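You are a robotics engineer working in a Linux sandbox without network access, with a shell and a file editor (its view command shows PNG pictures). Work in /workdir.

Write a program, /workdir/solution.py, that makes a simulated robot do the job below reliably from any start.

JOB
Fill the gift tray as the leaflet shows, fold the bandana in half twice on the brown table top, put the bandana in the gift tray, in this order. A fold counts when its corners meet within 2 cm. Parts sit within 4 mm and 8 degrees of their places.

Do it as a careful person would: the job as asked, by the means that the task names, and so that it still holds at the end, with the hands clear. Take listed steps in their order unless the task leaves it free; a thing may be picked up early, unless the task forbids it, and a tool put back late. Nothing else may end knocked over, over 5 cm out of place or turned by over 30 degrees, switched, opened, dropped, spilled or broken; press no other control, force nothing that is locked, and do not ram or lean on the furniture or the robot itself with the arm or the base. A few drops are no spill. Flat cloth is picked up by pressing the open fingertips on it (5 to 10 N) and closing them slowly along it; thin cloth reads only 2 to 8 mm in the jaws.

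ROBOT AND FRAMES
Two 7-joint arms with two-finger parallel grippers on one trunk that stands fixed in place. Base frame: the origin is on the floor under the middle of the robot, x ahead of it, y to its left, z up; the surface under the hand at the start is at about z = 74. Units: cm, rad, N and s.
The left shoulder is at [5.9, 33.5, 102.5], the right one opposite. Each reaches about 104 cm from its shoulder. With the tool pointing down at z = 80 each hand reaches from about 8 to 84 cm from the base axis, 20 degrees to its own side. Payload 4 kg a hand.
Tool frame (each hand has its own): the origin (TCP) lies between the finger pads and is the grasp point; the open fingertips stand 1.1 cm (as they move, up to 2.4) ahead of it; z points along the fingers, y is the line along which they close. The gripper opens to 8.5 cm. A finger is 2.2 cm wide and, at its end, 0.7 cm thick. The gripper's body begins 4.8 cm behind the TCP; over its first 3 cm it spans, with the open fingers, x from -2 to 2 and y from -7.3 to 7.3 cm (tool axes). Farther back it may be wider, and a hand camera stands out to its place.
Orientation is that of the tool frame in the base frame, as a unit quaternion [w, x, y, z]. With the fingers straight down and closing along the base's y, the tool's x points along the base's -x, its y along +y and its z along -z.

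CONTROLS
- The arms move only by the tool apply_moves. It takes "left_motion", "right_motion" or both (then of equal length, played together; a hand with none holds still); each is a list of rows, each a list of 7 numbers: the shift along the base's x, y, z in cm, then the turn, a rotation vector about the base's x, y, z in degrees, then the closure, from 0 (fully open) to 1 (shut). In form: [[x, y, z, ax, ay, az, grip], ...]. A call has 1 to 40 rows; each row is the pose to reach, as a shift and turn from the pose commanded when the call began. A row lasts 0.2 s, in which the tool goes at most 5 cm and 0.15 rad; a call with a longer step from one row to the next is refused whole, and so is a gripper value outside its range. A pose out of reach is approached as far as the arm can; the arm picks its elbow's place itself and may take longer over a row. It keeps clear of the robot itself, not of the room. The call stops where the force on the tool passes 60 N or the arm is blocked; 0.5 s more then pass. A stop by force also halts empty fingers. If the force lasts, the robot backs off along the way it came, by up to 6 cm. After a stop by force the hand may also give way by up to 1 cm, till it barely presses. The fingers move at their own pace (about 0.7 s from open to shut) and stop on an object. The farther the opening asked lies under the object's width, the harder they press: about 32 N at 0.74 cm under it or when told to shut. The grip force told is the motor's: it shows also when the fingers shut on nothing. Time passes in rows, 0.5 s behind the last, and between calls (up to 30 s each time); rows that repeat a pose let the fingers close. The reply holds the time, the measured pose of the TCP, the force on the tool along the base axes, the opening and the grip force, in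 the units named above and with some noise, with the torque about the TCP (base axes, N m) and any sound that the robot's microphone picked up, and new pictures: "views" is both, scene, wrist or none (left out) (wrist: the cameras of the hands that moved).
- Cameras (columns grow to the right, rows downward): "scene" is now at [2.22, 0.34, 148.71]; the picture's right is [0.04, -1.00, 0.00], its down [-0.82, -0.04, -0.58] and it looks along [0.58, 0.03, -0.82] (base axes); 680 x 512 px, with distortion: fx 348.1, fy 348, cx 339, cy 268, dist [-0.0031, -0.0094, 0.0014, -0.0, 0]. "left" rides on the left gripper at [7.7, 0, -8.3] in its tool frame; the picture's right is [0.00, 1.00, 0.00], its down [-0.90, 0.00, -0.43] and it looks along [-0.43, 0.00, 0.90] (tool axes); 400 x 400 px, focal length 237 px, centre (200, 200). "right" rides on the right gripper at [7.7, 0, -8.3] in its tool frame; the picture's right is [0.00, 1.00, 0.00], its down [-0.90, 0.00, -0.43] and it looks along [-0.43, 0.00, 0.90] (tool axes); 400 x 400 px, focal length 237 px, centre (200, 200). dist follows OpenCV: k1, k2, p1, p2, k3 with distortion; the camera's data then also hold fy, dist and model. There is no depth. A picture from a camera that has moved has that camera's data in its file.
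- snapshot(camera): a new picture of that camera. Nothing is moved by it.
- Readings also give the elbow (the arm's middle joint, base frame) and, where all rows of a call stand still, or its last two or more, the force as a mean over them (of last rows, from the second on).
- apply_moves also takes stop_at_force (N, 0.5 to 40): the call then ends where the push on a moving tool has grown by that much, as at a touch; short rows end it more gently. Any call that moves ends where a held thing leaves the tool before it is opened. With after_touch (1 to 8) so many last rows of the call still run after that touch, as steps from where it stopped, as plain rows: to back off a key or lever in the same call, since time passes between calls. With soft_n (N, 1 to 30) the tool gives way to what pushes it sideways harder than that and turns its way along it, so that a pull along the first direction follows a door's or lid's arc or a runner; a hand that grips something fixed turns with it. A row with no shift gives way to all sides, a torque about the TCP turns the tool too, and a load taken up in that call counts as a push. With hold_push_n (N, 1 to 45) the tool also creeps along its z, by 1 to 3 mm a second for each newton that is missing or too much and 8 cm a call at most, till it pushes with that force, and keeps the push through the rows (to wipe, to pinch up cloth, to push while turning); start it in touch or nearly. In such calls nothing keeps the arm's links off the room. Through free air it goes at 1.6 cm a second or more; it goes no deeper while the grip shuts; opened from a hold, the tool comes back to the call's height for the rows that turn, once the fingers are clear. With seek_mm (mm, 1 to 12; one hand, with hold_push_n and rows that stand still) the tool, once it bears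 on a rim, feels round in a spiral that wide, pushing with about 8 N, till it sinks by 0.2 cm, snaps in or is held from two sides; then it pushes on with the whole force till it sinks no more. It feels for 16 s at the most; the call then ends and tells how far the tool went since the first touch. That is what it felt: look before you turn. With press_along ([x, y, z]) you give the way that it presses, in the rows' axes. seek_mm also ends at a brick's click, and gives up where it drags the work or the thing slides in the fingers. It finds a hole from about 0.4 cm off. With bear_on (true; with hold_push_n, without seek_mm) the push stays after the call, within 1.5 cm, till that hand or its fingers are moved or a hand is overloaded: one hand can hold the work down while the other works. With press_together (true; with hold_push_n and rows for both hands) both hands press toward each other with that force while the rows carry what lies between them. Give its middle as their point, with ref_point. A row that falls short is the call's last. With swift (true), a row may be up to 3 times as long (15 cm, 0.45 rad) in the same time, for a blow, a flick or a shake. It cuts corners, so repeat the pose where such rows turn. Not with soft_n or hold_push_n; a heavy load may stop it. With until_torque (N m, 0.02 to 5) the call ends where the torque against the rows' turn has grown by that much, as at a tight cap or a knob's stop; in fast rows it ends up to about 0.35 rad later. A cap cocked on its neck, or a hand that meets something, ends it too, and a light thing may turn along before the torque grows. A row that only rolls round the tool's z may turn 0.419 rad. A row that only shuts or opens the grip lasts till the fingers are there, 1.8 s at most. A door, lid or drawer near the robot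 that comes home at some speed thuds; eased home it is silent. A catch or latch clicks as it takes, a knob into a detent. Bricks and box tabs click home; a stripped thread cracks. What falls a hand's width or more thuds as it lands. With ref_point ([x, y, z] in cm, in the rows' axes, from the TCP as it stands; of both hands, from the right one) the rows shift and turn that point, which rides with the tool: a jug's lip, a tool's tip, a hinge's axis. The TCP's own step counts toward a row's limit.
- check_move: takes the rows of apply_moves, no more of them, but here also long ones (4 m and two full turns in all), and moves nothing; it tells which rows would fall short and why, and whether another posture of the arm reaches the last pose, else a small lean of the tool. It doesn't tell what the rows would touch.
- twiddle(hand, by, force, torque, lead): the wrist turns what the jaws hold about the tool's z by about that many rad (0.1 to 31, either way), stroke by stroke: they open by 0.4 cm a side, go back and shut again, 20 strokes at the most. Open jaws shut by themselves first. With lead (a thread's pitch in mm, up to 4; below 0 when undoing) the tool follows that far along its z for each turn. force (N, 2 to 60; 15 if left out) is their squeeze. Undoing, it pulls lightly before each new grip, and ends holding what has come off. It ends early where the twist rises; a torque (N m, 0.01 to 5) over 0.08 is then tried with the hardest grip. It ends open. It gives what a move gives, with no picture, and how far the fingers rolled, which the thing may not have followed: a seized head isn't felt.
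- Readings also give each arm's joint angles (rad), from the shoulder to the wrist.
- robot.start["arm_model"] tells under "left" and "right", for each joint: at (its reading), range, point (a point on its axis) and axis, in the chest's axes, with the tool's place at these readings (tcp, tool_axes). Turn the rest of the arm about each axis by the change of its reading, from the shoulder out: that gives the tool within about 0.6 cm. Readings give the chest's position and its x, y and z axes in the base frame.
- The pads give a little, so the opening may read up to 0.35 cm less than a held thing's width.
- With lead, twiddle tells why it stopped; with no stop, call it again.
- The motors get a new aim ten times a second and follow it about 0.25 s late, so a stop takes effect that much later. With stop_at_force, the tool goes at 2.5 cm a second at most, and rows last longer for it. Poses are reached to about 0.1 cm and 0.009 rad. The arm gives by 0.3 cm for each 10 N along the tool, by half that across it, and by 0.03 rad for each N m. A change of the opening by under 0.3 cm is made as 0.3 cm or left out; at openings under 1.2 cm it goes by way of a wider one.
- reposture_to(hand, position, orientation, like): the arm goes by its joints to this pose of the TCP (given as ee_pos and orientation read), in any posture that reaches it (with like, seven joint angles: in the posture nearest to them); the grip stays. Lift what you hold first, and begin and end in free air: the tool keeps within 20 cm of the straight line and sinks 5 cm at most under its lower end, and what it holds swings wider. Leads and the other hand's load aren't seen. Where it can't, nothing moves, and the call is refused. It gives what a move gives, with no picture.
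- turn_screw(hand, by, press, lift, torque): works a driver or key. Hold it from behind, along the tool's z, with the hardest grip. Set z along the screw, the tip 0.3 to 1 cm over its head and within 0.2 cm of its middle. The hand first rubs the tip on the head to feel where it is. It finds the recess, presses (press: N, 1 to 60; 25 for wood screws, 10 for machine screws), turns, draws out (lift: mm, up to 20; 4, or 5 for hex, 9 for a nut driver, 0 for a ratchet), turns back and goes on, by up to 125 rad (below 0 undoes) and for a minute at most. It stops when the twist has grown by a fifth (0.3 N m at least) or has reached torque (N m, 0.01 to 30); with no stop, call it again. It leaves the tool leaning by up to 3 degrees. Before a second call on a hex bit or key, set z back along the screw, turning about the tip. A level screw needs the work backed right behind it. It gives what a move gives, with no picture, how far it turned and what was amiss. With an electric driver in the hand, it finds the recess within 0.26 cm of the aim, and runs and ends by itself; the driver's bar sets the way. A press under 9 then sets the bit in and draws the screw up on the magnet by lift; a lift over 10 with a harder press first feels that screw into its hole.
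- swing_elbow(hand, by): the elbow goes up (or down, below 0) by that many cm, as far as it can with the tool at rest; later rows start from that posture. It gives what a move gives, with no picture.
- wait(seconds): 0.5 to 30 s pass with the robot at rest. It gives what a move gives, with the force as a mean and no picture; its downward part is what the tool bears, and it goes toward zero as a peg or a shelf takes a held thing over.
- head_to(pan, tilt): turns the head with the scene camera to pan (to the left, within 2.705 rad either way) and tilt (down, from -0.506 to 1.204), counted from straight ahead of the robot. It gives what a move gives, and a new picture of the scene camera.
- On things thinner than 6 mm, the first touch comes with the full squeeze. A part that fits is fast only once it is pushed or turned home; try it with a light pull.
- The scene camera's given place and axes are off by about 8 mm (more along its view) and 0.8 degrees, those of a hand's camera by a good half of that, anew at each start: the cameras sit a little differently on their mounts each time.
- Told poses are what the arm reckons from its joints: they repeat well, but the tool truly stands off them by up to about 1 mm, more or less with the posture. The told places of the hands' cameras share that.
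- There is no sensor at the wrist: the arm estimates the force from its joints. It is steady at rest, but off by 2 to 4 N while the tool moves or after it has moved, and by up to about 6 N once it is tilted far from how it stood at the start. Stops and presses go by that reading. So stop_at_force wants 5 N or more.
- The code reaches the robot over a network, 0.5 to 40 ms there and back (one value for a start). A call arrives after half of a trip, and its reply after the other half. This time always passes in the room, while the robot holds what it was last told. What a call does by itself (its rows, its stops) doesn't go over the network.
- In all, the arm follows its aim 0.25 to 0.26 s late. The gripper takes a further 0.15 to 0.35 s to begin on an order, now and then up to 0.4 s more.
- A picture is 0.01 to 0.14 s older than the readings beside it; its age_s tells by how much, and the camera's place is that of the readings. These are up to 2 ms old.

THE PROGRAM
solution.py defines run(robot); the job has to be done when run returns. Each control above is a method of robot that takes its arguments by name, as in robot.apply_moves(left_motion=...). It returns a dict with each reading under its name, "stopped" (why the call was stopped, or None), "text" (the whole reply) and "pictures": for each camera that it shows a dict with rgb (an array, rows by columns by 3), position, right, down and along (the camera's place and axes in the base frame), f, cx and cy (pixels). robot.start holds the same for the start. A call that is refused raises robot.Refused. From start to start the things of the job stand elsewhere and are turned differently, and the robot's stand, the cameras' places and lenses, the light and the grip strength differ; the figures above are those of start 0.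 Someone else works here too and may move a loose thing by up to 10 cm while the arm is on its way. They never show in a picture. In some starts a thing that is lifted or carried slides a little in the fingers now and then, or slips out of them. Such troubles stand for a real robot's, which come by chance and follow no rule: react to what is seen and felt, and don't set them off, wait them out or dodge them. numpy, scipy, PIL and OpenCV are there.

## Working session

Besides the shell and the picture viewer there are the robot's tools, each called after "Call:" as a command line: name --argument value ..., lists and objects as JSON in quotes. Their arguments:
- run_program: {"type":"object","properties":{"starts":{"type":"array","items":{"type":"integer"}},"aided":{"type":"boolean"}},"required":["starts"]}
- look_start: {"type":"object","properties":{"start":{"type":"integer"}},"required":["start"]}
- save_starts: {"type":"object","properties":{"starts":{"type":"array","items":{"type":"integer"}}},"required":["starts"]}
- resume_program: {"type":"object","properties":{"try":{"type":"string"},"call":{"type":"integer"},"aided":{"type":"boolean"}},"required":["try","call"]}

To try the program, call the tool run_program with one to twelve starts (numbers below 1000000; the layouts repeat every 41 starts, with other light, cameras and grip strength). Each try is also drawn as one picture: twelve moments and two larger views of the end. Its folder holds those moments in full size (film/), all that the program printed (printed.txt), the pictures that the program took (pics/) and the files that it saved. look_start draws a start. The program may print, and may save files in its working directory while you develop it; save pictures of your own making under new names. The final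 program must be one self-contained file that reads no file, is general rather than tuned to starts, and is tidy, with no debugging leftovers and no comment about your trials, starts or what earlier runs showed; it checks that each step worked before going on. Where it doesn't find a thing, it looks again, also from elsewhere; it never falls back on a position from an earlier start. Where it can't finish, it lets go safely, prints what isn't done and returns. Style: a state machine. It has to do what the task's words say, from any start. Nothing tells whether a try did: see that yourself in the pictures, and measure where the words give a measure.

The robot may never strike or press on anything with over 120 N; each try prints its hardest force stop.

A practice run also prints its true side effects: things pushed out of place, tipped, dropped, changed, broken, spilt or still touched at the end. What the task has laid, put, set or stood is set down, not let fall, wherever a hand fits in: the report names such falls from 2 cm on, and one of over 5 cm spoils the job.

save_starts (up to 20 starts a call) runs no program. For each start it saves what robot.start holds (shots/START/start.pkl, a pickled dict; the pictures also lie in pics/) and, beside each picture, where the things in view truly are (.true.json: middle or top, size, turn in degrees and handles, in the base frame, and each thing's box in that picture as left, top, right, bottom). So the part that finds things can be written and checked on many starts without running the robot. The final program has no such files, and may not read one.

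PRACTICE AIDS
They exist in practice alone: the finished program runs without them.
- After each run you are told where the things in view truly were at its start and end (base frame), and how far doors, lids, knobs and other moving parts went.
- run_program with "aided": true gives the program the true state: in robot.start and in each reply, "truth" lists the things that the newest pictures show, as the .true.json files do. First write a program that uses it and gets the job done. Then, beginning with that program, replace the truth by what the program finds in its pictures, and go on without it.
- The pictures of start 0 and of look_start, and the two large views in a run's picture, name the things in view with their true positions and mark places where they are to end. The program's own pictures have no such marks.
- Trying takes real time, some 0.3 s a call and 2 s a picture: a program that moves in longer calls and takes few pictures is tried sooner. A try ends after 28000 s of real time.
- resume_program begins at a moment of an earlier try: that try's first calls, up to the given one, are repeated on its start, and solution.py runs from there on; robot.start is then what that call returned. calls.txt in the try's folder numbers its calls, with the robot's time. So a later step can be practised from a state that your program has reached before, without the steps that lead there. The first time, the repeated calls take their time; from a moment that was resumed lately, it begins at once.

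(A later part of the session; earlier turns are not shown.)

```bash
cd /workdir && cat src/c_vision.py
```

```text
# ---------------------------------------------------------------- seeing

def tip_reach(opening):
    """How far the fingertips stand ahead of the TCP."""
    return np.sqrt(32.66 - (opening / 2 - .55) ** 2) - 3.255


def finger_shades(opening):
    """Boxes in the tool frame that cover all that the palm and the fingers hide from the hand's camera."""
    tip, palm = tip_reach(opening), Solid(0, 0, (3.6, 7), -8, -4.9)
    return [palm] + [Solid(0, side * (opening / 2 + middle), size, tip - far, tip - near) for side in (-1, 1)
                     for middle, size, far, near in ((.6, (2.6, 1.6), 2, -.2), (1., (2.8, 2.4), 4, 1.2), (1.9, (3.6, 4.2), 7.5, 3))]


def filled(mask):
    """A mask rid of specks, with its narrow gaps and its holes closed."""
    mask = cv2.morphologyEx(mask.astype(np.uint8), cv2.MORPH_OPEN, np.ones((2, 2), np.uint8))
    return ndimage.binary_fill_holes(cv2.morphologyEx(mask, cv2.MORPH_CLOSE, np.ones((15, 15), np.uint8)))


class Camera:
    """What is learnt about one camera: the error of its mount (cm, degrees), and how it shows the table's brown."""

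    def __init__(self):
        self.mount, self.calibrated, self.brown = np.zeros(6), False, None


class View:
    """One picture, with the camera that took it, its hand's tool at that moment, and points along the arms in view."""

    def __init__(self, picture, camera, tool=None, opening=0., limbs=()):
        axes = np.array([picture['right'], picture['down'], picture['along']]).T
        self.told = Frame(picture['position'], Rotation.from_matrix(axes).as_matrix())
        self.camera, self.tool, self.limbs = camera, tool, limbs
        self.shades = finger_shades(opening) if tool else []
        self.f, self.centre = vec(picture['f'], picture.get('fy', picture['f'])), vec(picture['cx'], picture['cy']) - .5
        rgb = np.asarray(picture['rgb'], np.float32)
        if picture.get('dist') is not None:
            lens = np.array([[self.f[0], 0, self.centre[0]], [0, self.f[1], self.centre[1]], [0, 0, 1]])
            rgb = cv2.undistort(rgb, lens, vec(*picture['dist']))
        self.rgb, self.size = cv2.GaussianBlur(rgb, (0, 0), .7), vec(*rgb.shape[1::-1])

    def colour(self):
        """A mask for each colour, told by red and blue against green and by brightness, all against the table's."""
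        if self.camera.brown is None:
            self.camera.brown = self.table_colour()
        logs = np.log(self.rgb + 4) - self.camera.brown
        red, blue, light = logs[..., 0] - logs[..., 1], logs[..., 2] - logs[..., 1], logs.mean(2)
        brown = (np.abs(red) < .12) & (np.abs(blue + 1.7 * red) < .15)
        return {
            'brown': brown,
            'gold': (blue + 2 * red < -.21) & (blue < -.04) & (red > -.2) & (red < .3),
            'green': (red < -.2) & (blue < np.minimum(-.25 - red, .15)),
            'teal': (red < -.62) & (blue > .22) & (blue < .52),
            'blue': (red < -.1) & (blue > .2 + .7 * np.minimum(-red, .3) + .25 * np.maximum(-.45 - red, 0)),
            'red': (red > .05) & (blue > .08) & (blue + red > .28),
            'pale': (red > -.45) & (red < -.13) & (blue > .02) & (blue < .43) & (light > -.1),
            'black': (light < -.6) & (red < -.1) & (blue > .05) & (blue < .4)}

    @property
    def eye(self):
        return self.told @ Frame(self.camera.mount[:3], turn(self.camera.mount[3:]))

    def logs_at(self, points):
        pixels = self.project(points)
        return np.log(self.sample(pixels[None, self.inside(pixels)])[0] + 4)

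    def table_colour(self):
        """The commonest brown in the direction of the table top."""
        found = self.logs_at(np.array(list(itertools.product(range(35, 90), range(-65, 45), [TABLE])), float))
        tint, middle = found[:, [0, 2]] - found[:, [1]], vec(.33, -.38)
        for width in (.18, .13, .1, .1):
            apart = norm(tint - middle, axis=1)
            chosen = apart <= max(width, np.quantile(apart, .05))
            middle = np.median(tint[chosen], 0)
        return np.median(found[chosen], 0)

    def take_colours_from(self, tray_pose):
        """The table's sheen shifts its colour in close views; the tray's matt floor is the steadier standard."""
        floor = np.array(list(itertools.product(range(-6, 7), range(-8, 9), [TRAY_WALL])), float)
        self.camera.brown = np.median(self.logs_at(tray_pose(floor)), 0) - (.58, .815, 1.)

    def project(self, points):
        q = self.eye.inv(points)
        return q[..., :2] / np.maximum(q[..., 2:], .5) * self.f + self.centre

    def inside(self, pixels, margin=1):
        return ((pixels >= margin) & (pixels <= self.size - 1 - margin)).all(-1)

    def ground(self, pixels, z):
        """Where the rays of these pixels meet the level z."""
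        eye = self.eye
        rays = np.c_[(pixels - self.centre) / self.f, np.ones(len(pixels))] @ eye.R.T
        return eye.p + rays * ((z - eye.p[2]) / np.minimum(rays[:, 2], -.05))[:, None]

    def sample(self, pixels, image=None):
        pixels = pixels.astype(np.float32)
        return cv2.remap(self.rgb if image is None else image, pixels[..., 0], pixels[..., 1], cv2.INTER_CUBIC,
                         borderMode=cv2.BORDER_REPLICATE)

    def sees(self, points, placed, own=None):
        """Which points are in the picture and hidden neither by the fingers nor by the placed things."""
        eye, seen = self.eye.p, self.inside(self.project(points), 4)
        for thing, pose in placed.items():
            local, origin = pose.inv(points), pose.inv(eye)
            for solid in thing.solids:
                seen &= ~solid.hides(local, origin, -.09 if thing is own else .1)
        for solid in self.shades:
            seen &= ~solid.hides(self.tool.inv(points), self.tool.inv(eye))
        return seen

    def cover(self, placed):
        """A mask of the pixels that the arms, the fingers and the placed things take up."""
        mask = np.zeros(self.rgb.shape[:2], np.uint8)
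        corners = np.array(list(itertools.product((-1, 1), repeat=3)))
        shapes = [(pose, solid, 3 if thing.name == 'leaflet' else .3) for thing, pose in placed.items() for solid in thing.solids]
        for pose, solid, margin in shapes + [(self.tool, solid, 0) for solid in self.shades]:
            points = pose(solid.mid + corners * (solid.half + margin))
            if self.eye.inv(points)[:, 2].max() > 1:
                cv2.fillConvexPoly(mask, cv2.convexHull(np.round(self.project(points)).astype(np.int32)), 1)
        for point in self.limbs:
            depth = self.eye.inv(point)[2]
            if depth > 12:
                cv2.circle(mask, np.round(self.project(point)).astype(int).tolist(), int(8 * self.f[0] / depth), 1, -1)
        return mask > 0

    def cloth(self):
        """A mask of the bandana with its white pattern."""
        return filled(self.colour['teal'])

    def pattern(self):
        """A mask of the white pattern in a picture from close over the bandana, where nothing else is so poor in red."""
        red, green, _ = np.moveaxis(self.rgb, 2, 0)
        teal = red < .7 * green
        return filled(teal) & ~teal & (red > .75 * np.median(green[teal]))


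class Finder:
    """Finds a thing by colour: a pose is good where its shape covers its colours and just outside they end."""

    def __init__(self, thing, views, others):
        self.thing, self.views, self.maps = thing, views, []
        colours = [solid.colour for solid in thing.looks]
        for view in views:
            unknown = view.cover(others) | view.colour['black'] | view.cloth()
            against = np.where(view.colour['brown'], -1, -.3)
            self.maps.append(np.array([np.pad(np.where(view.colour[c], 1, against) * ~unknown, 1) for c in colours]))
        self.skins = [self.skin(0), self.skin(.7 * thing.grain)]

    def skin(self, grow):
        skins = [solid.grown(grow).skin(self.thing.grain) for solid in self.thing.looks]
        parts = [(points, areas, np.full(len(points), index)) for index, (points, areas) in enumerate(skins)]
        points, areas, colour = (np.concatenate(column) for column in zip(*parts))
        scatter = np.random.default_rng(0).uniform(-.4, .4, points.shape) * self.thing.grain
        return points + np.cross(scatter, areas / norm(areas, axis=1, keepdims=True)), areas, colour

    def rate(self, R, p):
        """For each pose its score, and the share of its visible area that shows its colours."""
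        sums = np.zeros((2, 3, len(p)))
        for view, evidence in zip(self.views, self.maps):
            eye = view.eye
            spin, shift = (eye.R.T @ R).astype(np.float32), eye.inv(p).astype(np.float32)
            for k, (points, areas, colour) in enumerate(self.skins):
                q = spin @ points.T.astype(np.float32) + shift[:, :, None]
                depth = np.maximum(q[:, 2], 2)
                area = np.maximum(-((spin @ areas.T.astype(np.float32)) * q).sum(1), 0) / depth ** 3 * view.f[0] ** 2
                u, v = (np.clip(q[:, i] / depth * view.f[i] + view.centre[i] + 1.5, 0, view.size[i] + 1).astype(int) for i in (0, 1))
                found = evidence[colour, v, u]
                sums[k] += (area * found).sum(1), (area * (found > 0)).sum(1), (area * (found != 0)).sum(1)
        (score, coloured, seen), (_, coloured_wide, seen_wide) = sums
        spill = np.clip((coloured_wide - coloured) / np.maximum(seen_wide - seen, .15 * seen + 1), 0, 1)
        return score + .3 * coloured - 1.2 * spill * coloured, coloured / (seen + 10)

    def spots(self, z, rng):
        """Places at the level z within the blobs of the thing's colour; those in a blob of about its size count most."""
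        spots, chances = [], []
        for view, evidence in zip(self.views, self.maps):
            _, labels, blobs, centres = cv2.connectedComponentsWithStats((evidence[0, 1:-1, 1:-1] > 0).astype(np.uint8))
            v, u = np.nonzero(labels)
            inward = rng.uniform(size=(len(u), 1)) ** .3
            spots.append(view.ground(np.c_[u, v] * (1 - inward) + centres[labels[v, u]] * inward, z))
            area = blobs[labels[v, u], cv2.CC_STAT_AREA] * (norm(spots[-1] - view.eye.p, axis=1) / view.f[0]) ** 2
            ratio = area / (4 * self.thing.looks[0].half[0] * self.thing.looks[0].half[1])
            chances.append(np.minimum(3 * ratio, 1) / np.maximum(ratio / 3, 1) ** 2)
        return np.vstack(spots), np.concatenate(chances)

    def search(self, allowed, floor, rest, rng=np.random.default_rng(0)):
        """The best pose in this way of resting whose place passes the test allowed, and its share; None if nothing shows."""
        middle = rest(self.thing.looks[0].mid)
        spots, chances = self.spots(TABLE + middle[2], rng)
        chances = chances * allowed(spots)
        if not chances.any():
            return None
        count = int(np.clip(np.count_nonzero(chances), 400, 2500))
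        tries = np.c_[spots[rng.choice(len(spots), count, p=chances / chances.sum()), :2], rng.uniform(0, 360, count)]
        for spread in (2., 1.4, 1., .7, .5, .3, .2, .12, .07):
            R = Rotation.from_euler('z', tries[:, 2:], degrees=True).as_matrix()
            p = np.c_[tries[:, :2], np.zeros(len(tries)) + floor(tries[:, :2])] + R @ (rest.p - at_height(middle, 0))
            score, share = self.rate(R @ rest.R, p)
            order = np.argsort(-np.where(allowed(p), score, -np.inf))[:int(4 + 25 * spread)]
            scatter = spread * self.thing.grain * vec(1, 1, 50 / self.thing.radius)
            tries = np.vstack([tries[order], np.repeat(tries[order], 8, 0) + rng.normal(size=(8 * len(order), 3)) * scatter])
            tries[len(order)::4, 2] += 90 * (spread > .9)
        return Frame(p[order[0]], R[order[0]] @ rest.R), share[order[0]]


class Match:
    """The edges of a picture that lie nearest to the visible edges of a thing, within about sigma pixels."""

    def __init__(self, view, thing, placed, sigma):
        self.view, self.thing, pose = view, thing, placed[thing]
        rays = thing.edges[:, :3] - pose.inv(view.eye.p)
        end_on = np.abs((rays * thing.edges[:, 3:]).sum(1)) > .95 * norm(rays, axis=1)
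        edges = thing.edges[view.sees(pose(thing.edges[:, :3]), placed, thing) & ~end_on]
        self.points, self.count, self.agreeing = edges[:, :3], len(edges), 0
        if not len(edges):
            return
        pixels = view.project(pose(self.points))
        along = view.project(pose(self.points + .05 * edges[:, 3:])) - pixels
        self.normals = along[:, ::-1] * (1, -1) / np.maximum(norm(along, axis=1, keepdims=True), 1e-9)
        steps = np.arange(-3 * sigma - 1, 3 * sigma + 1.01, .5)
        profile = view.sample(pixels[:, None] + self.normals[:, None] * steps[:, None])
        change, steps = profile[:, 2:] - profile[:, :-2], steps[1:-1]
        slope = norm(change, axis=2)
        if thing.pale:
            slope *= (change[..., 2] > 0) | (edges[:, 5:] > 0)
        peak = np.pad((slope[:, 1:-1] >= slope[:, 2:]) & (slope[:, 1:-1] >= slope[:, :-2]), ((0, 0), (1, 1)))
        k = np.clip((peak * np.minimum(slope, 30) * np.exp(-.5 * (steps / sigma) ** 2)).argmax(1), 1, len(steps) - 2)
        rows = np.arange(len(k))
        before, top, after = slope[rows, k - 1], slope[rows, k], slope[rows, k + 1]
        offset = steps[k] + .25 * (before - after) / np.minimum(before - 2 * top + after, -1e-6) * peak[rows, k]
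        self.pixels = pixels + self.normals * offset[:, None]
        self.weights = np.clip((top - 3) / 12, 0, 1) * peak[rows, k]
        self.agreeing = int(((self.weights > .2) & (np.abs(offset) < 1.3)).sum())

    def linear(self, pose):
        """The misses in pixels, and how they change with the thing's pose and with the camera's mount."""
        eye, points = self.view.eye, pose(self.points)
        q = eye.inv(points)
        across = self.normals * self.view.f / q[:, 2:]
        a = np.c_[across, -(across * q[:, :2]).sum(1) / q[:, 2]]
        world = a @ eye.R.T
        miss = ((self.view.project(points) - self.pixels) * self.normals).sum(1)
        return miss, np.c_[world, np.radians(np.cross(points - pose.p, world))], -np.c_[a, np.radians(np.cross(q, a))]


def freedom(shifts, turns, axes=np.eye(3)):
    """How far a pose may be off along and about the given axes (cm, degrees), as the weights of a prior."""
    return np.kron(np.eye(2), axes) @ np.diag(1 / np.r_[shifts, turns] ** 2) @ np.kron(np.eye(2), axes.T)


ON_THE_TABLE = freedom((3, 3, .02), (.02, .02, 30))


def solve(matches, placed, priors, sigma, camera=None):
    """Moves the things in priors (thing: expected pose and freedom), and the camera's mount, onto the matches."""
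    slot = {thing: np.arange(6) + 6 * k + 6 for k, thing in enumerate(priors)}
    for _ in range(3):
        H, g = np.zeros((6 + 6 * len(slot),) * 2), np.zeros(6 + 6 * len(slot))
        H[:6, :6] = np.eye(6) * (3 if camera else 1e12)
        g[:6] = 3 * camera.mount if camera else 0
        for thing, (expected, weight) in priors.items():
            H[np.ix_(slot[thing], slot[thing])] = weight
            g[slot[thing]] = weight @ np.r_[placed[thing].p - expected.p, turn_of(placed[thing].R @ expected.R.T)]
        for match in matches:
            if match.count:
                miss, by_pose, by_mount = match.linear(placed[match.thing])
                J, index = np.c_[by_mount, by_pose], np.r_[:6, slot[match.thing]]
                weight = match.weights / (1 + (miss / (.6 * sigma)) ** 2) ** 2
                H[np.ix_(index, index)] += J.T @ (weight[:, None] * J)
                g[index] += J.T @ (weight * miss)
        step = -np.linalg.solve(H, g)
        for thing, index in slot.items():
            placed[thing] = placed[thing].shifted(step[index[:3]]).turned(step[index[3:]])
        if camera:
            camera.mount = camera.mount + step[:6]


def fit(views, placed, priors, camera=None, sigmas=(4, 3, 2, 1.4, 1)):
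    """Fits the things in priors to the pictures' edges. Tells for each how many edge points agree, and their share."""
    catch = min(view.f[0] / norm(view.eye.p - placed[thing].p) * thing.pale for view in views for thing in priors)
    for sigma in [wide for wide in (10, 6.5) if wide < catch] + list(sigmas):
        matches = [Match(view, thing, placed, sigma) for view in views for thing in priors]
        solve(matches, placed, priors, sigma, camera)
    result = {}
    for thing in priors:
        agreeing, count = np.sum([(m.agreeing, m.count) for m in matches if m.thing is thing], 0)
        result[thing] = agreeing, agreeing / max(count, 1)
    return result


def find_leaflet(view, others):
    """The leaflet's pose by its foot: a pale line as long as itself, with bare table before it and beside it."""
    x, y = np.meshgrid(np.arange(30, 130, .5), np.arange(-100, 60, .5), indexing='ij')
    pixels, known = view.project(np.stack([x, y, 0 * x + TABLE], -1)), ~view.cover(others) & ~view.cloth()
    contrast = view.sample(pixels, (known * (view.colour['pale'] * 1. - view.colour['brown'])).astype(np.float32)) * view.inside(pixels)
    offsets, best = np.stack(np.meshgrid(*[np.arange(-30, 30.1, .5)] * 2, 0, indexing='ij'), -1)[:, :, 0], (.55, None)
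    for yaw in range(-130, -49, 2):
        along, behind, _ = np.moveaxis(frame(yaw=yaw).inv(offsets), -1, 0)
        face, front = (np.abs(along) < 20.5) & (behind > 0) & (behind < 1.5), (np.abs(along) < 21) & (behind < 0) & (behind > -1.5)
        beside = (np.abs(along) > 22) & (np.abs(along) < 27) & (behind > 0) & (behind < 1.5)
        score = cv2.filter2D(contrast, -1, .4 * face / face.sum() - .3 * front / front.sum() - .3 * beside / beside.sum())
        k = np.unravel_index(score.argmax(), score.shape)
        if score[k] > best[0]:
            best = score[k], frame(x[k], y[k], TABLE, yaw) @ Frame(R=turn((-27, 0, 0)))
    print('  leaflet', best[0], best[1] and (best[1].p, heading(best[1].R[:, 0])))  #D
    return best[1]


def divider_slip(view, pose):
    """How far the held divider is off this pose along itself, by where its gold ends under the camera."""
    end, steps = np.sign(pose.inv(view.eye.p)[0]), np.arange(-1.6, 1.61, .04)
    pixels = view.project(pose([[(end * (10.45 + step), 0, z) for step in steps] for z in (0, 3.56)]))
    gold = view.sample(pixels, view.colour['gold'].astype(np.float32)).min(0)
    last = np.argmax(np.cumsum(gold - .5))
    return end * steps[last] if 5 < last < len(steps) - 5 and view.inside(pixels[:, last + 4]).all() else 0.


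def rib_signs(views, placed, tray):
    """How much more the tray's walls show ribs where its pose expects them than at the other end."""
    signs = []
    for end in (1, -1):
        total = 1e-6
        for view, side in itertools.product(views, (-1, 1)):
            grid = np.stack(np.meshgrid(side * np.linspace(10.1, 10.4, 4), end * (SLOT_Y + np.arange(-2, 2.01, .1)), (2.4, 2.95),
                                        indexing='ij'), -1)
            points = placed[tray](grid.transpose(0, 2, 1, 3).reshape(8, -1, 3))
            if view.sees(points[-1], {t: pose for t, pose in placed.items() if t is not tray}).all():
                light = np.log(view.sample(view.project(points)).mean(2) + 4).reshape(4, 2, -1).mean(0)
                total += np.abs(light - ndimage.gaussian_filter1d(light, 6, mode='nearest'))[:, 6:-6].mean()
        signs.append(total)
    return signs[0] / signs[1]
```

```bash
cd /workdir && cat src/f_parts.py
```

```text
# ---------------------------------------------------------------- handling the parts

PAD_DEPTH = .9                                      # a part is held this far behind the fingertips
EASY_REACH = 68.                                    # from the shoulder, with the fingers straight down
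SLACK, RELEASE = 1.6, 1.1                           # how much wider than a part the fingers open to take and to leave it
WALL_OPENING = 1.8                                  # their opening over a wall of the tray


class Seat:
    """Where a part belongs: its host, its pose there, how deep it goes in and how far above the floor it is let go."""

    def __init__(self, host, pose, depth, early=0.):
        self.host, self.pose, self.depth, self.early = host, pose, depth, early


SEATS = {
    'divider': Seat('tray', frame(0, SLOT_Y, TRAY_WALL), TRAY_HEIGHT - TRAY_WALL),
    'insert': Seat('tray', frame(0, INSERT_Y, TRAY_WALL), TRAY_HEIGHT - TRAY_WALL, early=1.1),   # no finger fits beside it
    **{name: Seat('insert', frame(x, 0, INSERT_TOP - POCKET_DEPTH), POCKET_DEPTH) for name, x in POCKET_X.items()},
    'pot': Seat('insert', frame(WELL_X, 0, INSERT_TOP - WELL_DEPTH), WELL_DEPTH),
    'gold ring': Seat('insert', frame(PEG_X, 0, INSERT_TOP), PEG_TOP - INSERT_TOP),
    'silver ring': Seat('insert', frame(PEG_X, 0, INSERT_TOP + RING_HEIGHT), PEG_TOP - INSERT_TOP - RING_HEIGHT)}


def lead_in(name, attempt):
    """The poses by which a part passes the rim of its seat, from where its foot is level with that rim."""
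    if name == 'divider':
        # One end, then the other, sweeps across its slot as it sinks; the first end is kept against its wall.
        end, poses = vec(-10.45, 0, 0), []
        for t in np.linspace(0, 1, 37):
            poses.append(Frame((.2, .22 * np.sin(6 * np.pi * t), .25 - .8 * t), turn((0, -3, 0))))
        for t in np.linspace(0, 1, 37):
            poses.append(Frame((-.2 - .2 * t, 0, -.55 - .1 * t), turn((0, 2.4 * (t - 1), (.9 + .3 * attempt) * np.sin(6 * np.pi * t)))))
        return [Frame(end) @ pose @ Frame(-end) for pose in poses]
    if name == 'insert':
        # Its outer edge dips in first and is laid against the wall, which leaves the other one clear of the ribs.
        edge = vec(0, 2.8, 0)
        return [Frame(edge + (0, y, z), turn((roll, 0, 0))) @ Frame(-edge)
                for y, z, roll in ((-.15, 1, -6), (-.15, -.3, -6), (.35, -.35, -6), (.45, -.8, 0))]
    aside = towards(135 * attempt) * min(.04 * attempt, .16)
    return [Frame(aside + z * UP) for z in (.4, -.5)]


# Where a part may be gripped: the point between the pads, the line they close along, the width, and a cost.
ALONG, ACROSS = vec(1, 0, 0), vec(0, 1, 0)
GRIPS = {
    'divider': [((x, 0, z), ACROSS, 1.2, cost + z - 1.9) for x, cost in ((-2.2, 0), (-4.5, 1), (2.5, 2.5), (5, 3.5)) for z in (1.9, 2.6)],
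    'insert': [((x, 0, z), side * ACROSS, 5.6, abs(x) / 3 + 3.65 - z) for x in (0, 2, -2, 4, -4) for z in (3.65, 2.5) for side in (1, -1)],
    **dict.fromkeys(POCKET_X, [((0, 0, 2.85), ACROSS, 1.6, 0), ((0, 0, 3.15), ACROSS, 1.6, .5),
                               ((0, 0, 2), ACROSS, 1.6, 1), ((0, 0, 2.4), ALONG, 2.4, 1.5), ((0, 0, 1.7), ALONG, 2.4, 3)]),
    'pot': [((0, 0, 2.75), ACROSS, 3.2, 0), ((0, 0, 3.05), ACROSS, 3.2, .7), ((0, 0, 1.9), ACROSS, 3.2, 1)],
    **dict.fromkeys(('gold ring', 'silver ring'), [((0, 0, 1.15), ACROSS, 2.6, 0), ((0, 0, 1.45), ACROSS, 2.6, .8),
                                                   ((0, 0, 1.7), ACROSS, 2.6, 2)])}


AS_TAKEN, SLID = ((.2, .06, .04), (.4, .5, .5)), ((.04, .06, .5), (.4, 2, .5))   # how a part may sit in the fingers


class Plan:
    """How a part is taken and where it goes: the tool in the part's frame at either end, and the spin of the part."""

    def __init__(self, thing, width, hold, taking, spin, goal):
        self.thing, self.width, self.hold, self.taking, self.spin, self.goal = thing, width, hold, taking, spin, goal
        self.final = False                          # whether the goal is the part's seat
        self.squeeze = 0 if thing.name == 'divider' else width - .35    # the others are held gently: the insert would crush
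        self.opening = min(width + SLACK + angle_between(hold.R[:, 1], taking.R[:, 1]) / 25, WIDE_OPEN)


class Planner:
    """Chooses how the right hand grips a thing so that it can both take it and leave it."""

    def __init__(self, body, scene):
        self.body, self.scene, self.arm = body, scene, body.arms['right']

    def strain(self, tool):
        """How awkward a tool pose is for the arm."""
        lean, span = angle_between(tool.R[:, 2], -UP), max(self.arm.span(tool), self.arm.span(tool.shifted(7 * UP)))
        if lean > 52 or span > ARM_SPAN[1] or self.arm.span(tool) < ARM_SPAN[0]:
            return np.inf
        twist = (heading(-tool.R[:, 0]) - self.arm.bearing(tool.p)) % 360 - 180
        return (lean / 18) ** 2 + (twist / 140) ** 4 + max(span - 68, 0) / 3

    def room(self, thing, pose, tool, openings):
        """How far the hand stays from the table and from other things as it goes in and out."""
        fingers, rest = (np.vstack(group) for group in zip(*map(hand_points, openings)))
        points = tool(np.vstack([fingers, rest]))
        swept = np.vstack([points, points + 2 * UP, points + 4.5 * UP, points - 2.5 * tool.R[:, 2], points - 5 * tool.R[:, 2]])
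        return min(self.scene.clearance(swept, thing), thing.distance(tool(rest), pose).min()), points[:, 2].min() - TABLE

    def crowding(self, *grasp):
        beside, below = self.room(*grasp)
        return .25 / beside if min(beside, below) > .12 else np.inf

    def holds(self, thing):
        """The ways to hold a thing: cost, the tool in the thing's frame, and the width between the pads."""
        standing = upright(self.scene.placed[thing])
        for (point, closing, width, cost), back in itertools.product(GRIPS[thing.name], (0,) if standing else (0, .35, .7, 1.15)):
            cost = cost if standing else abs(point[2] - thing.solids[0].mid[2])
            for angle in (0, 10, -10, 20, -20, 30, -30, 45, -45, 60, -60, 75, -75, 90, -90, 105, -105, 120, -120, 135, -135):
                fingers = turn(closing * angle) @ -UP
                axes = np.c_[np.cross(closing, fingers), closing, fingers]
                yield cost + back, Frame(point + fingers * (PAD_DEPTH - back - tip_reach(width)), axes), width
        if thing.name == 'insert':
            # At the end of the arm's reach the fingers lean across it: one lies on its upper edge, the other's tip on its side.
            for x, side, skew in itertools.product((0, 3, -3), (1, -1), (10, -10, 18, -18)):
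                axes = turn((skew, 0, 0)) @ frame(yaw=90 - 90 * side).R @ FINGERS_DOWN
                down = PAD_DEPTH + 5.6 * np.sin(np.radians(abs(skew)))
                tips = vec(x, -2.8 * np.sign(skew), INSERT_TOP - down)
                width = 5.6 * np.cos(np.radians(skew)) + down * np.sin(np.radians(abs(skew)))
                yield 2 + abs(x) / 3, Frame(tips + axes @ (0, side * np.sign(skew) * width / 2, -tip_reach(width)), axes), width

    def takings(self, thing, hold, width):
        """The tool poses that lead to a hold, with their costs: the narrow divider squares itself to leaning fingers."""
        pivot = Frame((0, 0, tip_reach(width) - PAD_DEPTH))
        return [(hold @ pivot.turned((skew, 0, 0)) @ pivot.inv, 2 * bool(skew) + abs(skew) / 8)
                for skew in ((0, 12, -12, 22, -22, 32, -32) if thing.name == 'divider' else (0,))]

    def devise(self, thing, goals):
        """The easiest plan that takes a part to one of the goals (pose, cost); None if there is none."""
        pose, queue, order = self.scene.placed[thing], [], itertools.count()
        for cost, hold, width in self.holds(thing) if goals else ():
            picks = sorted(((c + self.strain(pose @ frame(yaw=spin) @ taking), spin, taking) for spin in thing.spins
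                            for taking, c in self.takings(thing, hold, width)), key=lambda entry: entry[0])
            if picks[0][0] < np.inf:
                places = sorted(((c + 1.5 * self.strain(goal @ hold), goal) for goal, c in goals), key=lambda entry: entry[0])
                heapq.heappush(queue, (cost + picks[0][0] + places[0][0], next(order), (cost, hold, width, picks, places)))
        tried = 0
        while queue and queue[0][0] < np.inf and tried < 60:
            total, _, entry = heapq.heappop(queue)
            if isinstance(entry, Plan):
                tried += 1
                if self.body.can_go('right', self.way_of(entry)):
                    print('  plan', thing.name, round(total, 1), entry.hold.p, 'lean', *[s.lean for s in self.stances(entry)], 'yaw', *[round(s.yaw) for s in self.stances(entry)])  #D
                    return entry
                continue
            cost, hold, width, picks, places = entry
            places = [(c + self.crowding(thing, goal, goal @ hold, (width, width + RELEASE)), goal) for c, goal in places[:16] if c < np.inf]
            for c, spin, taking in picks[:16] if min(c for c, _ in places) < np.inf else []:
                plans = [(d, Plan(thing, width, hold, taking, spin, goal)) for d, goal in places if c + d < np.inf]
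                if plans:
                    c += self.crowding(thing, pose, pose @ frame(yaw=spin) @ taking, (width, plans[0][1].opening))
                for d, plan in plans:
                    take, leave = self.stances(plan)
                    heapq.heappush(queue, (cost + c + d + abs(take.yaw - leave.yaw) / 400, next(order), plan))
        return None

    def choose(self, thing):
        """A plan that seats a part; failing that, one that stands it in a better place, or lays a fallen one there."""
        standing = upright(self.scene.placed[thing])
        plan = standing and self.devise(thing, self.seat_goals(thing))
        if plan:
            plan.final = True
        for rest in thing.rests[:1 if standing else None]:
            plan = plan or self.devise(thing, self.free_goals(thing, rest))
        if not plan:
            raise Trouble(f'there is no way to grip the {thing.name}')
        return plan

    def stances(self, plan):
        taken = self.scene.placed[plan.thing] @ frame(yaw=plan.spin)
        return self.arm.stance(taken @ plan.taking, plan.opening), self.arm.stance(plan.goal @ plan.hold, plan.squeeze)

    def way_of(self, plan):
        take, leave = self.stances(plan)
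        before = take.but(by=-7 * take.tool.R[:, 2])
        return self.scene.way(self.body.stance('right'), before) + [take] + self.scene.way(take, leave)

    def seat_goals(self, thing):
        seat = SEATS[thing.name]
        pose = (self.scene.placed[self.scene.things[seat.host]] @ seat.pose).shifted(seat.early * UP)
        return [(pose @ frame(yaw=spin), 0) for spin in thing.spins]

    def free_goals(self, thing, rest=Frame()):
        """Free places in easy reach, on the table or in the tray, where a part may be left to be gripped anew.

        One that is left lying points its top at the arm, with room for the leaning hand that is to stand it up."""
        scene, goals, hand = self.scene, [], np.vstack(hand_points(4.5))
        spots = np.vstack([scene.table_spots, scene.placed[scene.tray]((0, BED_Y, 0))])
        for spot, z in zip(spots, scene.floor(spots)):
            cost = (norm((spot - self.arm.shoulder)[:2]) - (52 if upright(rest) else 64)) ** 2 / (80 if upright(rest) else 20)
            for yaw in range(0, 360, 30) if cost < 3 and scene.clearance(at_height(spot, TABLE + 2)[None], thing) > 2.9 else ():
                pose = frame(spot[0], spot[1], z, yaw) @ rest
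                points, top = pose(thing.points[::3]), pose.R[:, 2]
                askew = 0 if upright(pose) else angle_between(top, level(self.arm.shoulder - spot))
                if askew < 50 and scene.on_bare_table(points):
                    needed = [at_level(points, TABLE + 2.5)]
                    if not upright(pose):
                        needed.append(Stance.by_tips(pose((0, 0, 1.7)), heading(top), -45 * top, 4.5).tool(hand))
                    room = scene.clearance(np.vstack(needed), thing)
                    goals += [(pose, cost + 6 / room + askew / 15)] if room > 1.5 else []
        return sorted(goals, key=lambda goal: goal[1])[:72]


class Handler(Planner):
    """Picks and places rigid things with the right hand."""

    def __init__(self, body, scene):
        super().__init__(body, scene)
        self.plan = self.grip = None                # grip: the held part in the tool frame
        self.tray_home = None                       # where the tray stood before the hand first moved it

    def take(self, plan):
        """Looks at the part once more from close by, and grips it. False if it has to be planned anew."""
        body, scene, thing = self.body, self.scene, plan.thing
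        take, expected = self.stances(plan)[0], scene.placed[thing]
        scene.travel('right', take.but(by=-7 * take.tool.R[:, 2]))
        if not scene.update(body.view('right'), thing) or not alike(scene.placed[thing], expected, thing):
            return False
        pose = min((scene.placed[thing] @ frame(yaw=spin) for spin in thing.spins),
                   key=lambda pose: norm(turn_of(pose.R @ (expected @ frame(yaw=plan.spin)).R.T)))
        take = Stance.of(pose @ plan.taking, take.yaw, take.opening)
        body.move('right', take.but(by=-4 * take.tool.R[:, 2]))
        body.go({'right': [take]}, step=.5, rest=1, stop_at_force=7)
        tool = body.tool('right')
        if norm(tool.p - take.p) < .45:
            body.grip('right', plan.squeeze)
        print('  take', tool.p - take.p, 'width', body.width('right'), body.reading['right_grasp_force'])  #D
        if not body.holds('right') or abs(body.width('right') - plan.width + .1) > .35:
            self.let_go(plan.opening, -take.tool.R[:, 2])
            return False
        squared = tool @ plan.taking.inv @ plan.hold
        self.plan, self.grip = plan, Frame(squared.inv(pose.p) * (1, 0, 1) + plan.hold.inv.p * ACROSS, plan.hold.R.T)
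        return True

    def lift(self):
        del self.scene.placed[self.plan.thing]
        self.body.move('right', self.body.stance('right').but(by=1.5 * UP), step=.75)

    def let_go(self, opening, away=UP):
        self.body.grip('right', opening)
        self.grip, stance = None, self.body.stance('right')
        self.body.move('right', stance.but(by=2.5 * away), stance.but(by=7 * away), step=2, rest=1)

    def inspect(self, view, suspect=False):
        """Measures how the part sits in the fingers: as it was, or slid down or swung about the pads since."""
        thing, tool, pose = self.plan.thing, view.tool, view.tool @ self.grip
        if not self.body.holds('right'):
            raise Trouble(f'the {thing.name} has slipped from the fingers')
        axes = np.c_[np.cross(tool.R[:, 1], UP), tool.R[:, 1], UP]
        levelled = thing.name == 'divider'          # its swing hardly shows, and is taken out by touch

        def fitted(start, play):
            placed = {**self.scene.placed, thing: start}
            shifts, turns = play[0], np.multiply(play[1], (1, .05 if levelled else 1, 1))
            return (*fit([view], placed, {thing: (start, freedom(shifts, turns, axes))})[thing], placed[thing])

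        best = fitted(pose @ frame(divider_slip(view, pose)) if levelled else pose, AS_TAKEN)
        if not levelled and (suspect or best[1] < .52 or norm(best[2].p - pose.p) > .25):
            pads = tool @ Frame((0, 0, tip_reach(self.plan.width) - PAD_DEPTH))
            starts = [((pads @ Frame(R=turn((0, swing, 0))) @ pads.inv @ pose).shifted(-drop * UP), abs(swing) + 10 * drop)
                      for swing in (0, 7, -7, 16, -16, 28, -28) for drop in (0, .45, .9)]
            fits = [(fitted(start, SLID), change) for start, change in starts]
            slid = max(fits, key=lambda entry: entry[0][0] * (1 - entry[1] / 150))[0]
            print('  slid?', best[:2], slid[:2])  #D
            best = slid if slid[0] > best[0] else best
        grip = self.grip  #D
        if best[1] > .55:
            self.grip = tool.inv @ best[2]
        print('  held', best[0], round(best[1], 2), self.grip.p - grip.p, turn_of(self.grip.R @ grip.R.T))  #D

    def measure(self, host, suspect=False):
        """Fits the held part and its host in the same picture, so that the camera's errors drop out."""
        scene, view = self.scene, self.body.view('right')
        self.inspect(view, suspect)
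        placed = {**scene.placed, self.plan.thing: view.tool @ self.grip}
        agreeing, share = fit([view], placed, {host: (placed[host], freedom((.3, .3, .05), (.1, .1, 2)))})[host]
        print('  host', agreeing, round(share, 2), placed[host].p - scene.placed[host].p, turn_of(placed[host].R @ scene.placed[host].R.T))  #D
        if agreeing >= 20 and share > .65:
            scene.put(host, placed[host])
        return share > .5

    def stance_for(self, pose):
        """The stance that has the held part at this pose."""
        return Stance.of(pose @ self.grip.inv, self.arm.stance(self.plan.goal @ self.plan.hold, 0).yaw, self.plan.squeeze)

    def touch_down(self, pose, force=6):
        """Lowers the held part on a pose until it bears. Tells how far above that pose it then is."""
        goal = self.stance_for(pose)
        self.body.go({'right': [goal.but(by=-.5 * UP)]}, step=.25, stop_at_force=force)
        return self.body.tool('right').p[2] - goal.p[2]

    def felt(self, short):
        """Takes note that the held part hangs lower than was thought."""
        self.grip = self.grip.shifted(self.body.tool('right').R.T @ (-short * UP))

    def can_leave(self, goal):
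        tool, width = goal @ self.grip.inv, self.plan.width
        return self.strain(tool) < np.inf and min(self.room(self.plan.thing, goal, tool, (width, width + RELEASE))) > -.12

    def set_down(self):
        """Stands the held part on a free place."""
        scene, plan, thing = self.scene, self.plan, self.plan.thing
        self.body.move('right', self.body.stance('right').but(z=CRUISE), rest=1)
        self.inspect(self.body.view('right'))
        goals = sorted(self.free_goals(thing), key=lambda goal: goal[1] + self.strain(goal[0] @ self.grip.inv))
        for plan.goal in sorted([plan.goal] * (not plan.final) + [goal for goal, _ in goals], key=lambda goal: not self.can_leave(goal)):
            above = self.stance_for(plan.goal.shifted(2.5 * UP))
            if self.body.can_go('right', scene.way(self.body.stance('right'), above)):
                scene.travel('right', above)
                short = self.touch_down(plan.goal)
                print('! set down', thing.name, plan.goal.p, round(short, 2))  #D
                scene.placed[thing] = plan.goal
                return self.let_go(min(plan.width + SLACK, WIDE_OPEN))
        raise Trouble(f'there is no place to set the {thing.name} down')

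    def level_divider(self, spin):
        """Presses the divider on the tray's end wall, which swings it level in the fingers and tells how low it hangs."""
        wall = self.scene.placed[self.scene.tray] @ frame(0, (TRAY_SIZE[1] - TRAY_WALL) / 2, TRAY_HEIGHT) @ spin
        self.grip = Frame(self.grip.p, self.plan.hold.R.T)
        self.scene.travel('right', self.stance_for(wall.shifted(4 * UP)))
        short = self.touch_down(wall.shifted(-.8 * UP), 18) - .8
        print('  level', round(short, 2), self.body.reading['right_force'])  #D
        self.felt(np.clip(short + .05, -.5, .5))

    def steering(self, thing):
        """How a small part is moved aside as it sinks: against the arm's give, and so that it takes the insert to its place."""
        tray, off = self.scene.placed[self.scene.tray], self.misfit(self.scene.insert)[0][0]
        return -tray.R[:, 0] * np.clip(off, -.25, .25) * ('ring' not in thing.name) - .1 * level(self.body.tool('right').p - self.arm.shoulder)

    def seat(self):
        """Carries the held part to its seat and sets it in. False if it is still held, and needs another grip."""
        body, scene, plan = self.body, self.scene, self.plan
        thing, seat = plan.thing, SEATS[plan.thing.name]
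        host = scene.things[seat.host]
        spin, small = Frame(R=(scene.placed[host] @ seat.pose).R.T @ plan.goal.R), host is scene.insert
        first_grip = self.grip

        def from_rim(pose):
            return (scene.placed[host] @ seat.pose).shifted(seat.depth * UP) @ spin @ pose

        for attempt in range(7 if small else 3):
            if thing.name == 'divider':
                if not attempt:
                    scene.travel('right', self.stance_for(from_rim(frame(z=10))))
                    self.measure(host)
                self.level_divider(spin)
            if not (attempt and small):
                scene.travel('right', self.stance_for(from_rim(frame(z=4 if small else 10))))
                if not self.measure(host, attempt > 0):
                    raise Trouble(f'the {host.name} is not where it was')
            body.move('right', self.stance_for(from_rim(frame(z=1.5 if small else 2.5))), step=2, rest=1)
            if small:
                self.measure(host, attempt % 4 > 1)
            if not self.can_leave(from_rim(frame(z=seat.early - seat.depth))):
                print('! cannot leave', thing.name)  #D
                return False
            way = [self.stance_for(from_rim(pose)) for pose in lead_in(thing.name, attempt)]
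            aside = (way[-1].p - self.stance_for(from_rim(Frame())).p) * (1, 1, 0)
            steer = self.steering(thing) if small else 0
            bottom = from_rim(frame(z=seat.early - seat.depth)).shifted(aside + steer)
            if body.go({'right': way[:1]}, step=.4, rest=1, stop_at_force=6) or \
                    body.go({'right': way[1:]}, step=.15, stop_at_force=6 if small else 14):
                short = body.tool('right').p[2] - self.stance_for(bottom).p[2]
            else:
                short = self.touch_down(bottom.shifted(.5 * bool(seat.early) * UP)) + .5 * bool(seat.early)
                for force in (9, 13)[:1 if small else 2]:
                    if .3 < short < max(.8, seat.depth - seat.early - .8):
                        short = self.touch_down(bottom.shifted(.5 * UP), force) + .5
            print('  seat', thing.name, round(short, 2), body.reading['right_force'])  #D
            if short < .7:
                scene.put(host, scene.placed[host].shifted(steer + .1 * level(bottom.p - self.arm.shoulder) if small else .7 * aside))
                scene.placed[thing], scene.hosts[thing] = scene.placed[host] @ seat.pose @ spin, host
                self.let_go(plan.width + RELEASE)
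                return True
            print('! rim', thing.name, attempt, round(short, 2))  #D
            if small and short > seat.depth - .1:
                self.felt(short - seat.depth + .05)
            if attempt == 3:
                self.grip = first_grip
            body.move('right', self.stance_for(from_rim(frame(z=1.5 if small else 4))), step=1)
        return False

    def misfit(self, thing):
        """How far a part is off its seat, in the seat's axes, and by how many degrees it is turned or tipped from it."""
        seat = SEATS[thing.name]
        miss = (self.scene.placed[self.scene.things[seat.host]] @ seat.pose).inv @ self.scene.placed[thing]
        return miss.p, min(norm(turn_of(miss.R @ frame(yaw=spin).R)) for spin in thing.spins) * (len(thing.spins) < 3)

    def sits(self, thing, views):
        """Whether one of the pictures shows a part in its seat."""
        scene, expected = self.scene, self.scene.placed[thing]
        for view in views:
            if scene.hosts[thing] is scene.insert:
                scene.confirm(scene.tray, view, strict=True)
            scene.confirm(scene.hosts[thing], view)
            if scene.confirm(thing, view):
                shift, angle = self.misfit(thing)
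                print('  sits', thing.name, shift, round(angle, 1))  #D
                if abs(shift[1]) < .3 and (angle < 1.5 if thing.name == 'divider' else angle < 8 and abs(shift[0]) < .6):
                    return True
                scene.put(thing, expected)
        return False

    def looks_at(self, thing):
        """Pictures of a part that has just been left: from where the hand is, which won't do for the divider, and from the sides."""
        stance = self.body.stance('right')
        yaw = stance.yaw - self.arm.bearing(stance.p)
        if thing.name != 'divider':
            yield self.body.view('right')
        for spin in sorted((90, -90), key=lambda spin: abs(yaw + spin - 180)):
            yield self.scene.look(self.scene.placed[thing].p, 17, (yaw + spin) % 360)

    def centre_insert(self):
        """Slides the insert to its place, by a part that sits in it."""
        scene = self.scene
        for thing in [scene.things[name] for name in ('pot', *POCKET_X)]:
            plan = self.devise(thing, [(scene.placed[thing] @ frame(yaw=spin), 0) for spin in thing.spins])
            if plan and self.take(plan):
                shift = -1.2 * self.misfit(scene.insert)[0][0] * scene.placed[scene.tray].R[:, 0]
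                self.body.move('right', self.body.stance('right').but(by=shift), step=.1, rest=1)
                scene.put(scene.insert, scene.placed[scene.insert].shifted(shift))
                return self.let_go(plan.width + RELEASE)

    # ---- the tray

    def tray_way(self, goal):
        """The poses by which the tray slides to a goal; None if something is in its way."""
        scene, pose = self.scene, self.scene.placed[self.scene.tray]
        way = [pose.shifted(t * (goal.p - pose.p)).turned(t * turn_of(goal.R @ pose.R.T)) for t in np.linspace(0, 1, 7)]
        room = [scene.clearance(step(scene.tray.edges[:, :3]), scene.tray, *scene.riders(scene.tray)) for step in way]
        return way if min(room) > min(2, room[0] - .1) else None

    def nearer_poses(self):
        """Poses of the tray that bring all its places into easy reach, the nearest first; none if they are in reach."""
        pose = self.scene.placed[self.scene.tray]
        places = pose([(POCKET_X['yellow'], INSERT_Y, 0), (PEG_X, INSERT_Y, 0)])

        def excess(shift):
            return norm((places + shift - self.arm.shoulder)[:, :2], axis=1).max() - EASY_REACH

        shifts = [length * towards(angle) for length in range(1, 17) for angle in range(100, 261, 10) if excess(0) > 1.5]
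        return [pose.shifted(shift) for shift in sorted(shifts, key=lambda s: norm(s) + 4 * max(excess(s), 0))]

    def turned_poses(self):
        """Poses of the tray that are turned and shifted from its own, the nearest first."""
        changes = sorted(itertools.product(range(-90, 91, 15), range(-12, 17, 4)), key=lambda change: abs(change[0]) + 4 * abs(change[1]))
        return [self.scene.placed[self.scene.tray].turned(angle * UP).shifted(vec(x, 0, 0)) for angle, x in changes[1:]]

    def wall_grips(self, way):
        """The hand's stances along a way of the tray, for each grip on a wall that will do, the easiest first."""
        tray, half, options = self.scene.tray, (np.array(TRAY_SIZE) - TRAY_WALL) / 2, []
        grips = [((side * half[0], y), 90) for side in (-1, 1) for y in (-10, -5, 0)]
        grips += [((x, side * half[1]), 0) for side in (-1, 1) for x in (-6, 0, 6)]
        for (point, yaw), flip, lean in itertools.product(grips, (0, 180), (0, 25, -25)):
            axes = frame(yaw=yaw + flip).R @ turn((0, lean, 0)) @ FINGERS_DOWN
            tools = [pose @ Frame(vec(*point, 1.6) - axes[:, 2] * tip_reach(0), axes) for pose in way]
            lever = norm(np.cross(tools[0].p - way[0].p, way[-1].p - way[0].p)) / max(norm(way[-1].p - way[0].p), 5)
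            cost = self.strain(tools[0]) + self.strain(tools[-1]) + lever / 4
            if cost < np.inf:
                stances = [self.arm.stance(tools[0], 0)]
                for tool in tools[1:]:
                    stances.append(Stance.of(tool, stances[-1].yaw, 0))
                options.append((cost + self.crowding(tray, way[0], tools[0], (WALL_OPENING,)), stances))
        return [stances for cost, stances in sorted(options, key=lambda option: option[0]) if cost < np.inf]

    def slide_tray(self, goals):
        """Takes the tray by a wall and slides it over the table, to the first of the goals that it can get to."""
        body, scene, pose = self.body, self.scene, self.scene.placed[self.scene.tray]
        for way in itertools.islice(filter(None, map(self.tray_way, goals)), 8):
            for stances in self.wall_grips(way):
                take = stances[0].but(opening=WALL_OPENING)
                if not body.can_go('right', scene.way(body.stance('right'), take.but(by=7 * UP)) + stances):
                    continue
                scene.travel('right', take.but(by=7 * UP))
                if not scene.confirm(scene.tray, body.view('right')):
                    raise Trouble('the tray is not where it was')
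                body.move('right', take.but(by=3 * UP))
                if not body.go({'right': [take]}, step=.5, stop_at_force=7):
                    self.tray_home = self.tray_home or pose
                    body.grip('right', 0)
                    body.go({'right': stances[1:]}, step=.8, rest=1)
                    now = body.stance('right')
                    scene.put(scene.tray, min(zip(way, stances), key=lambda step: norm(step[1].p - now.p))[0])
                    print('! slid', pose.p[:2], round(heading(pose.R[:, 0])), way[-1].p[:2], round(heading(way[-1].R[:, 0])), now.lean)  #D
                return self.let_go(WALL_OPENING)
        raise Trouble('the tray cannot be moved')
```

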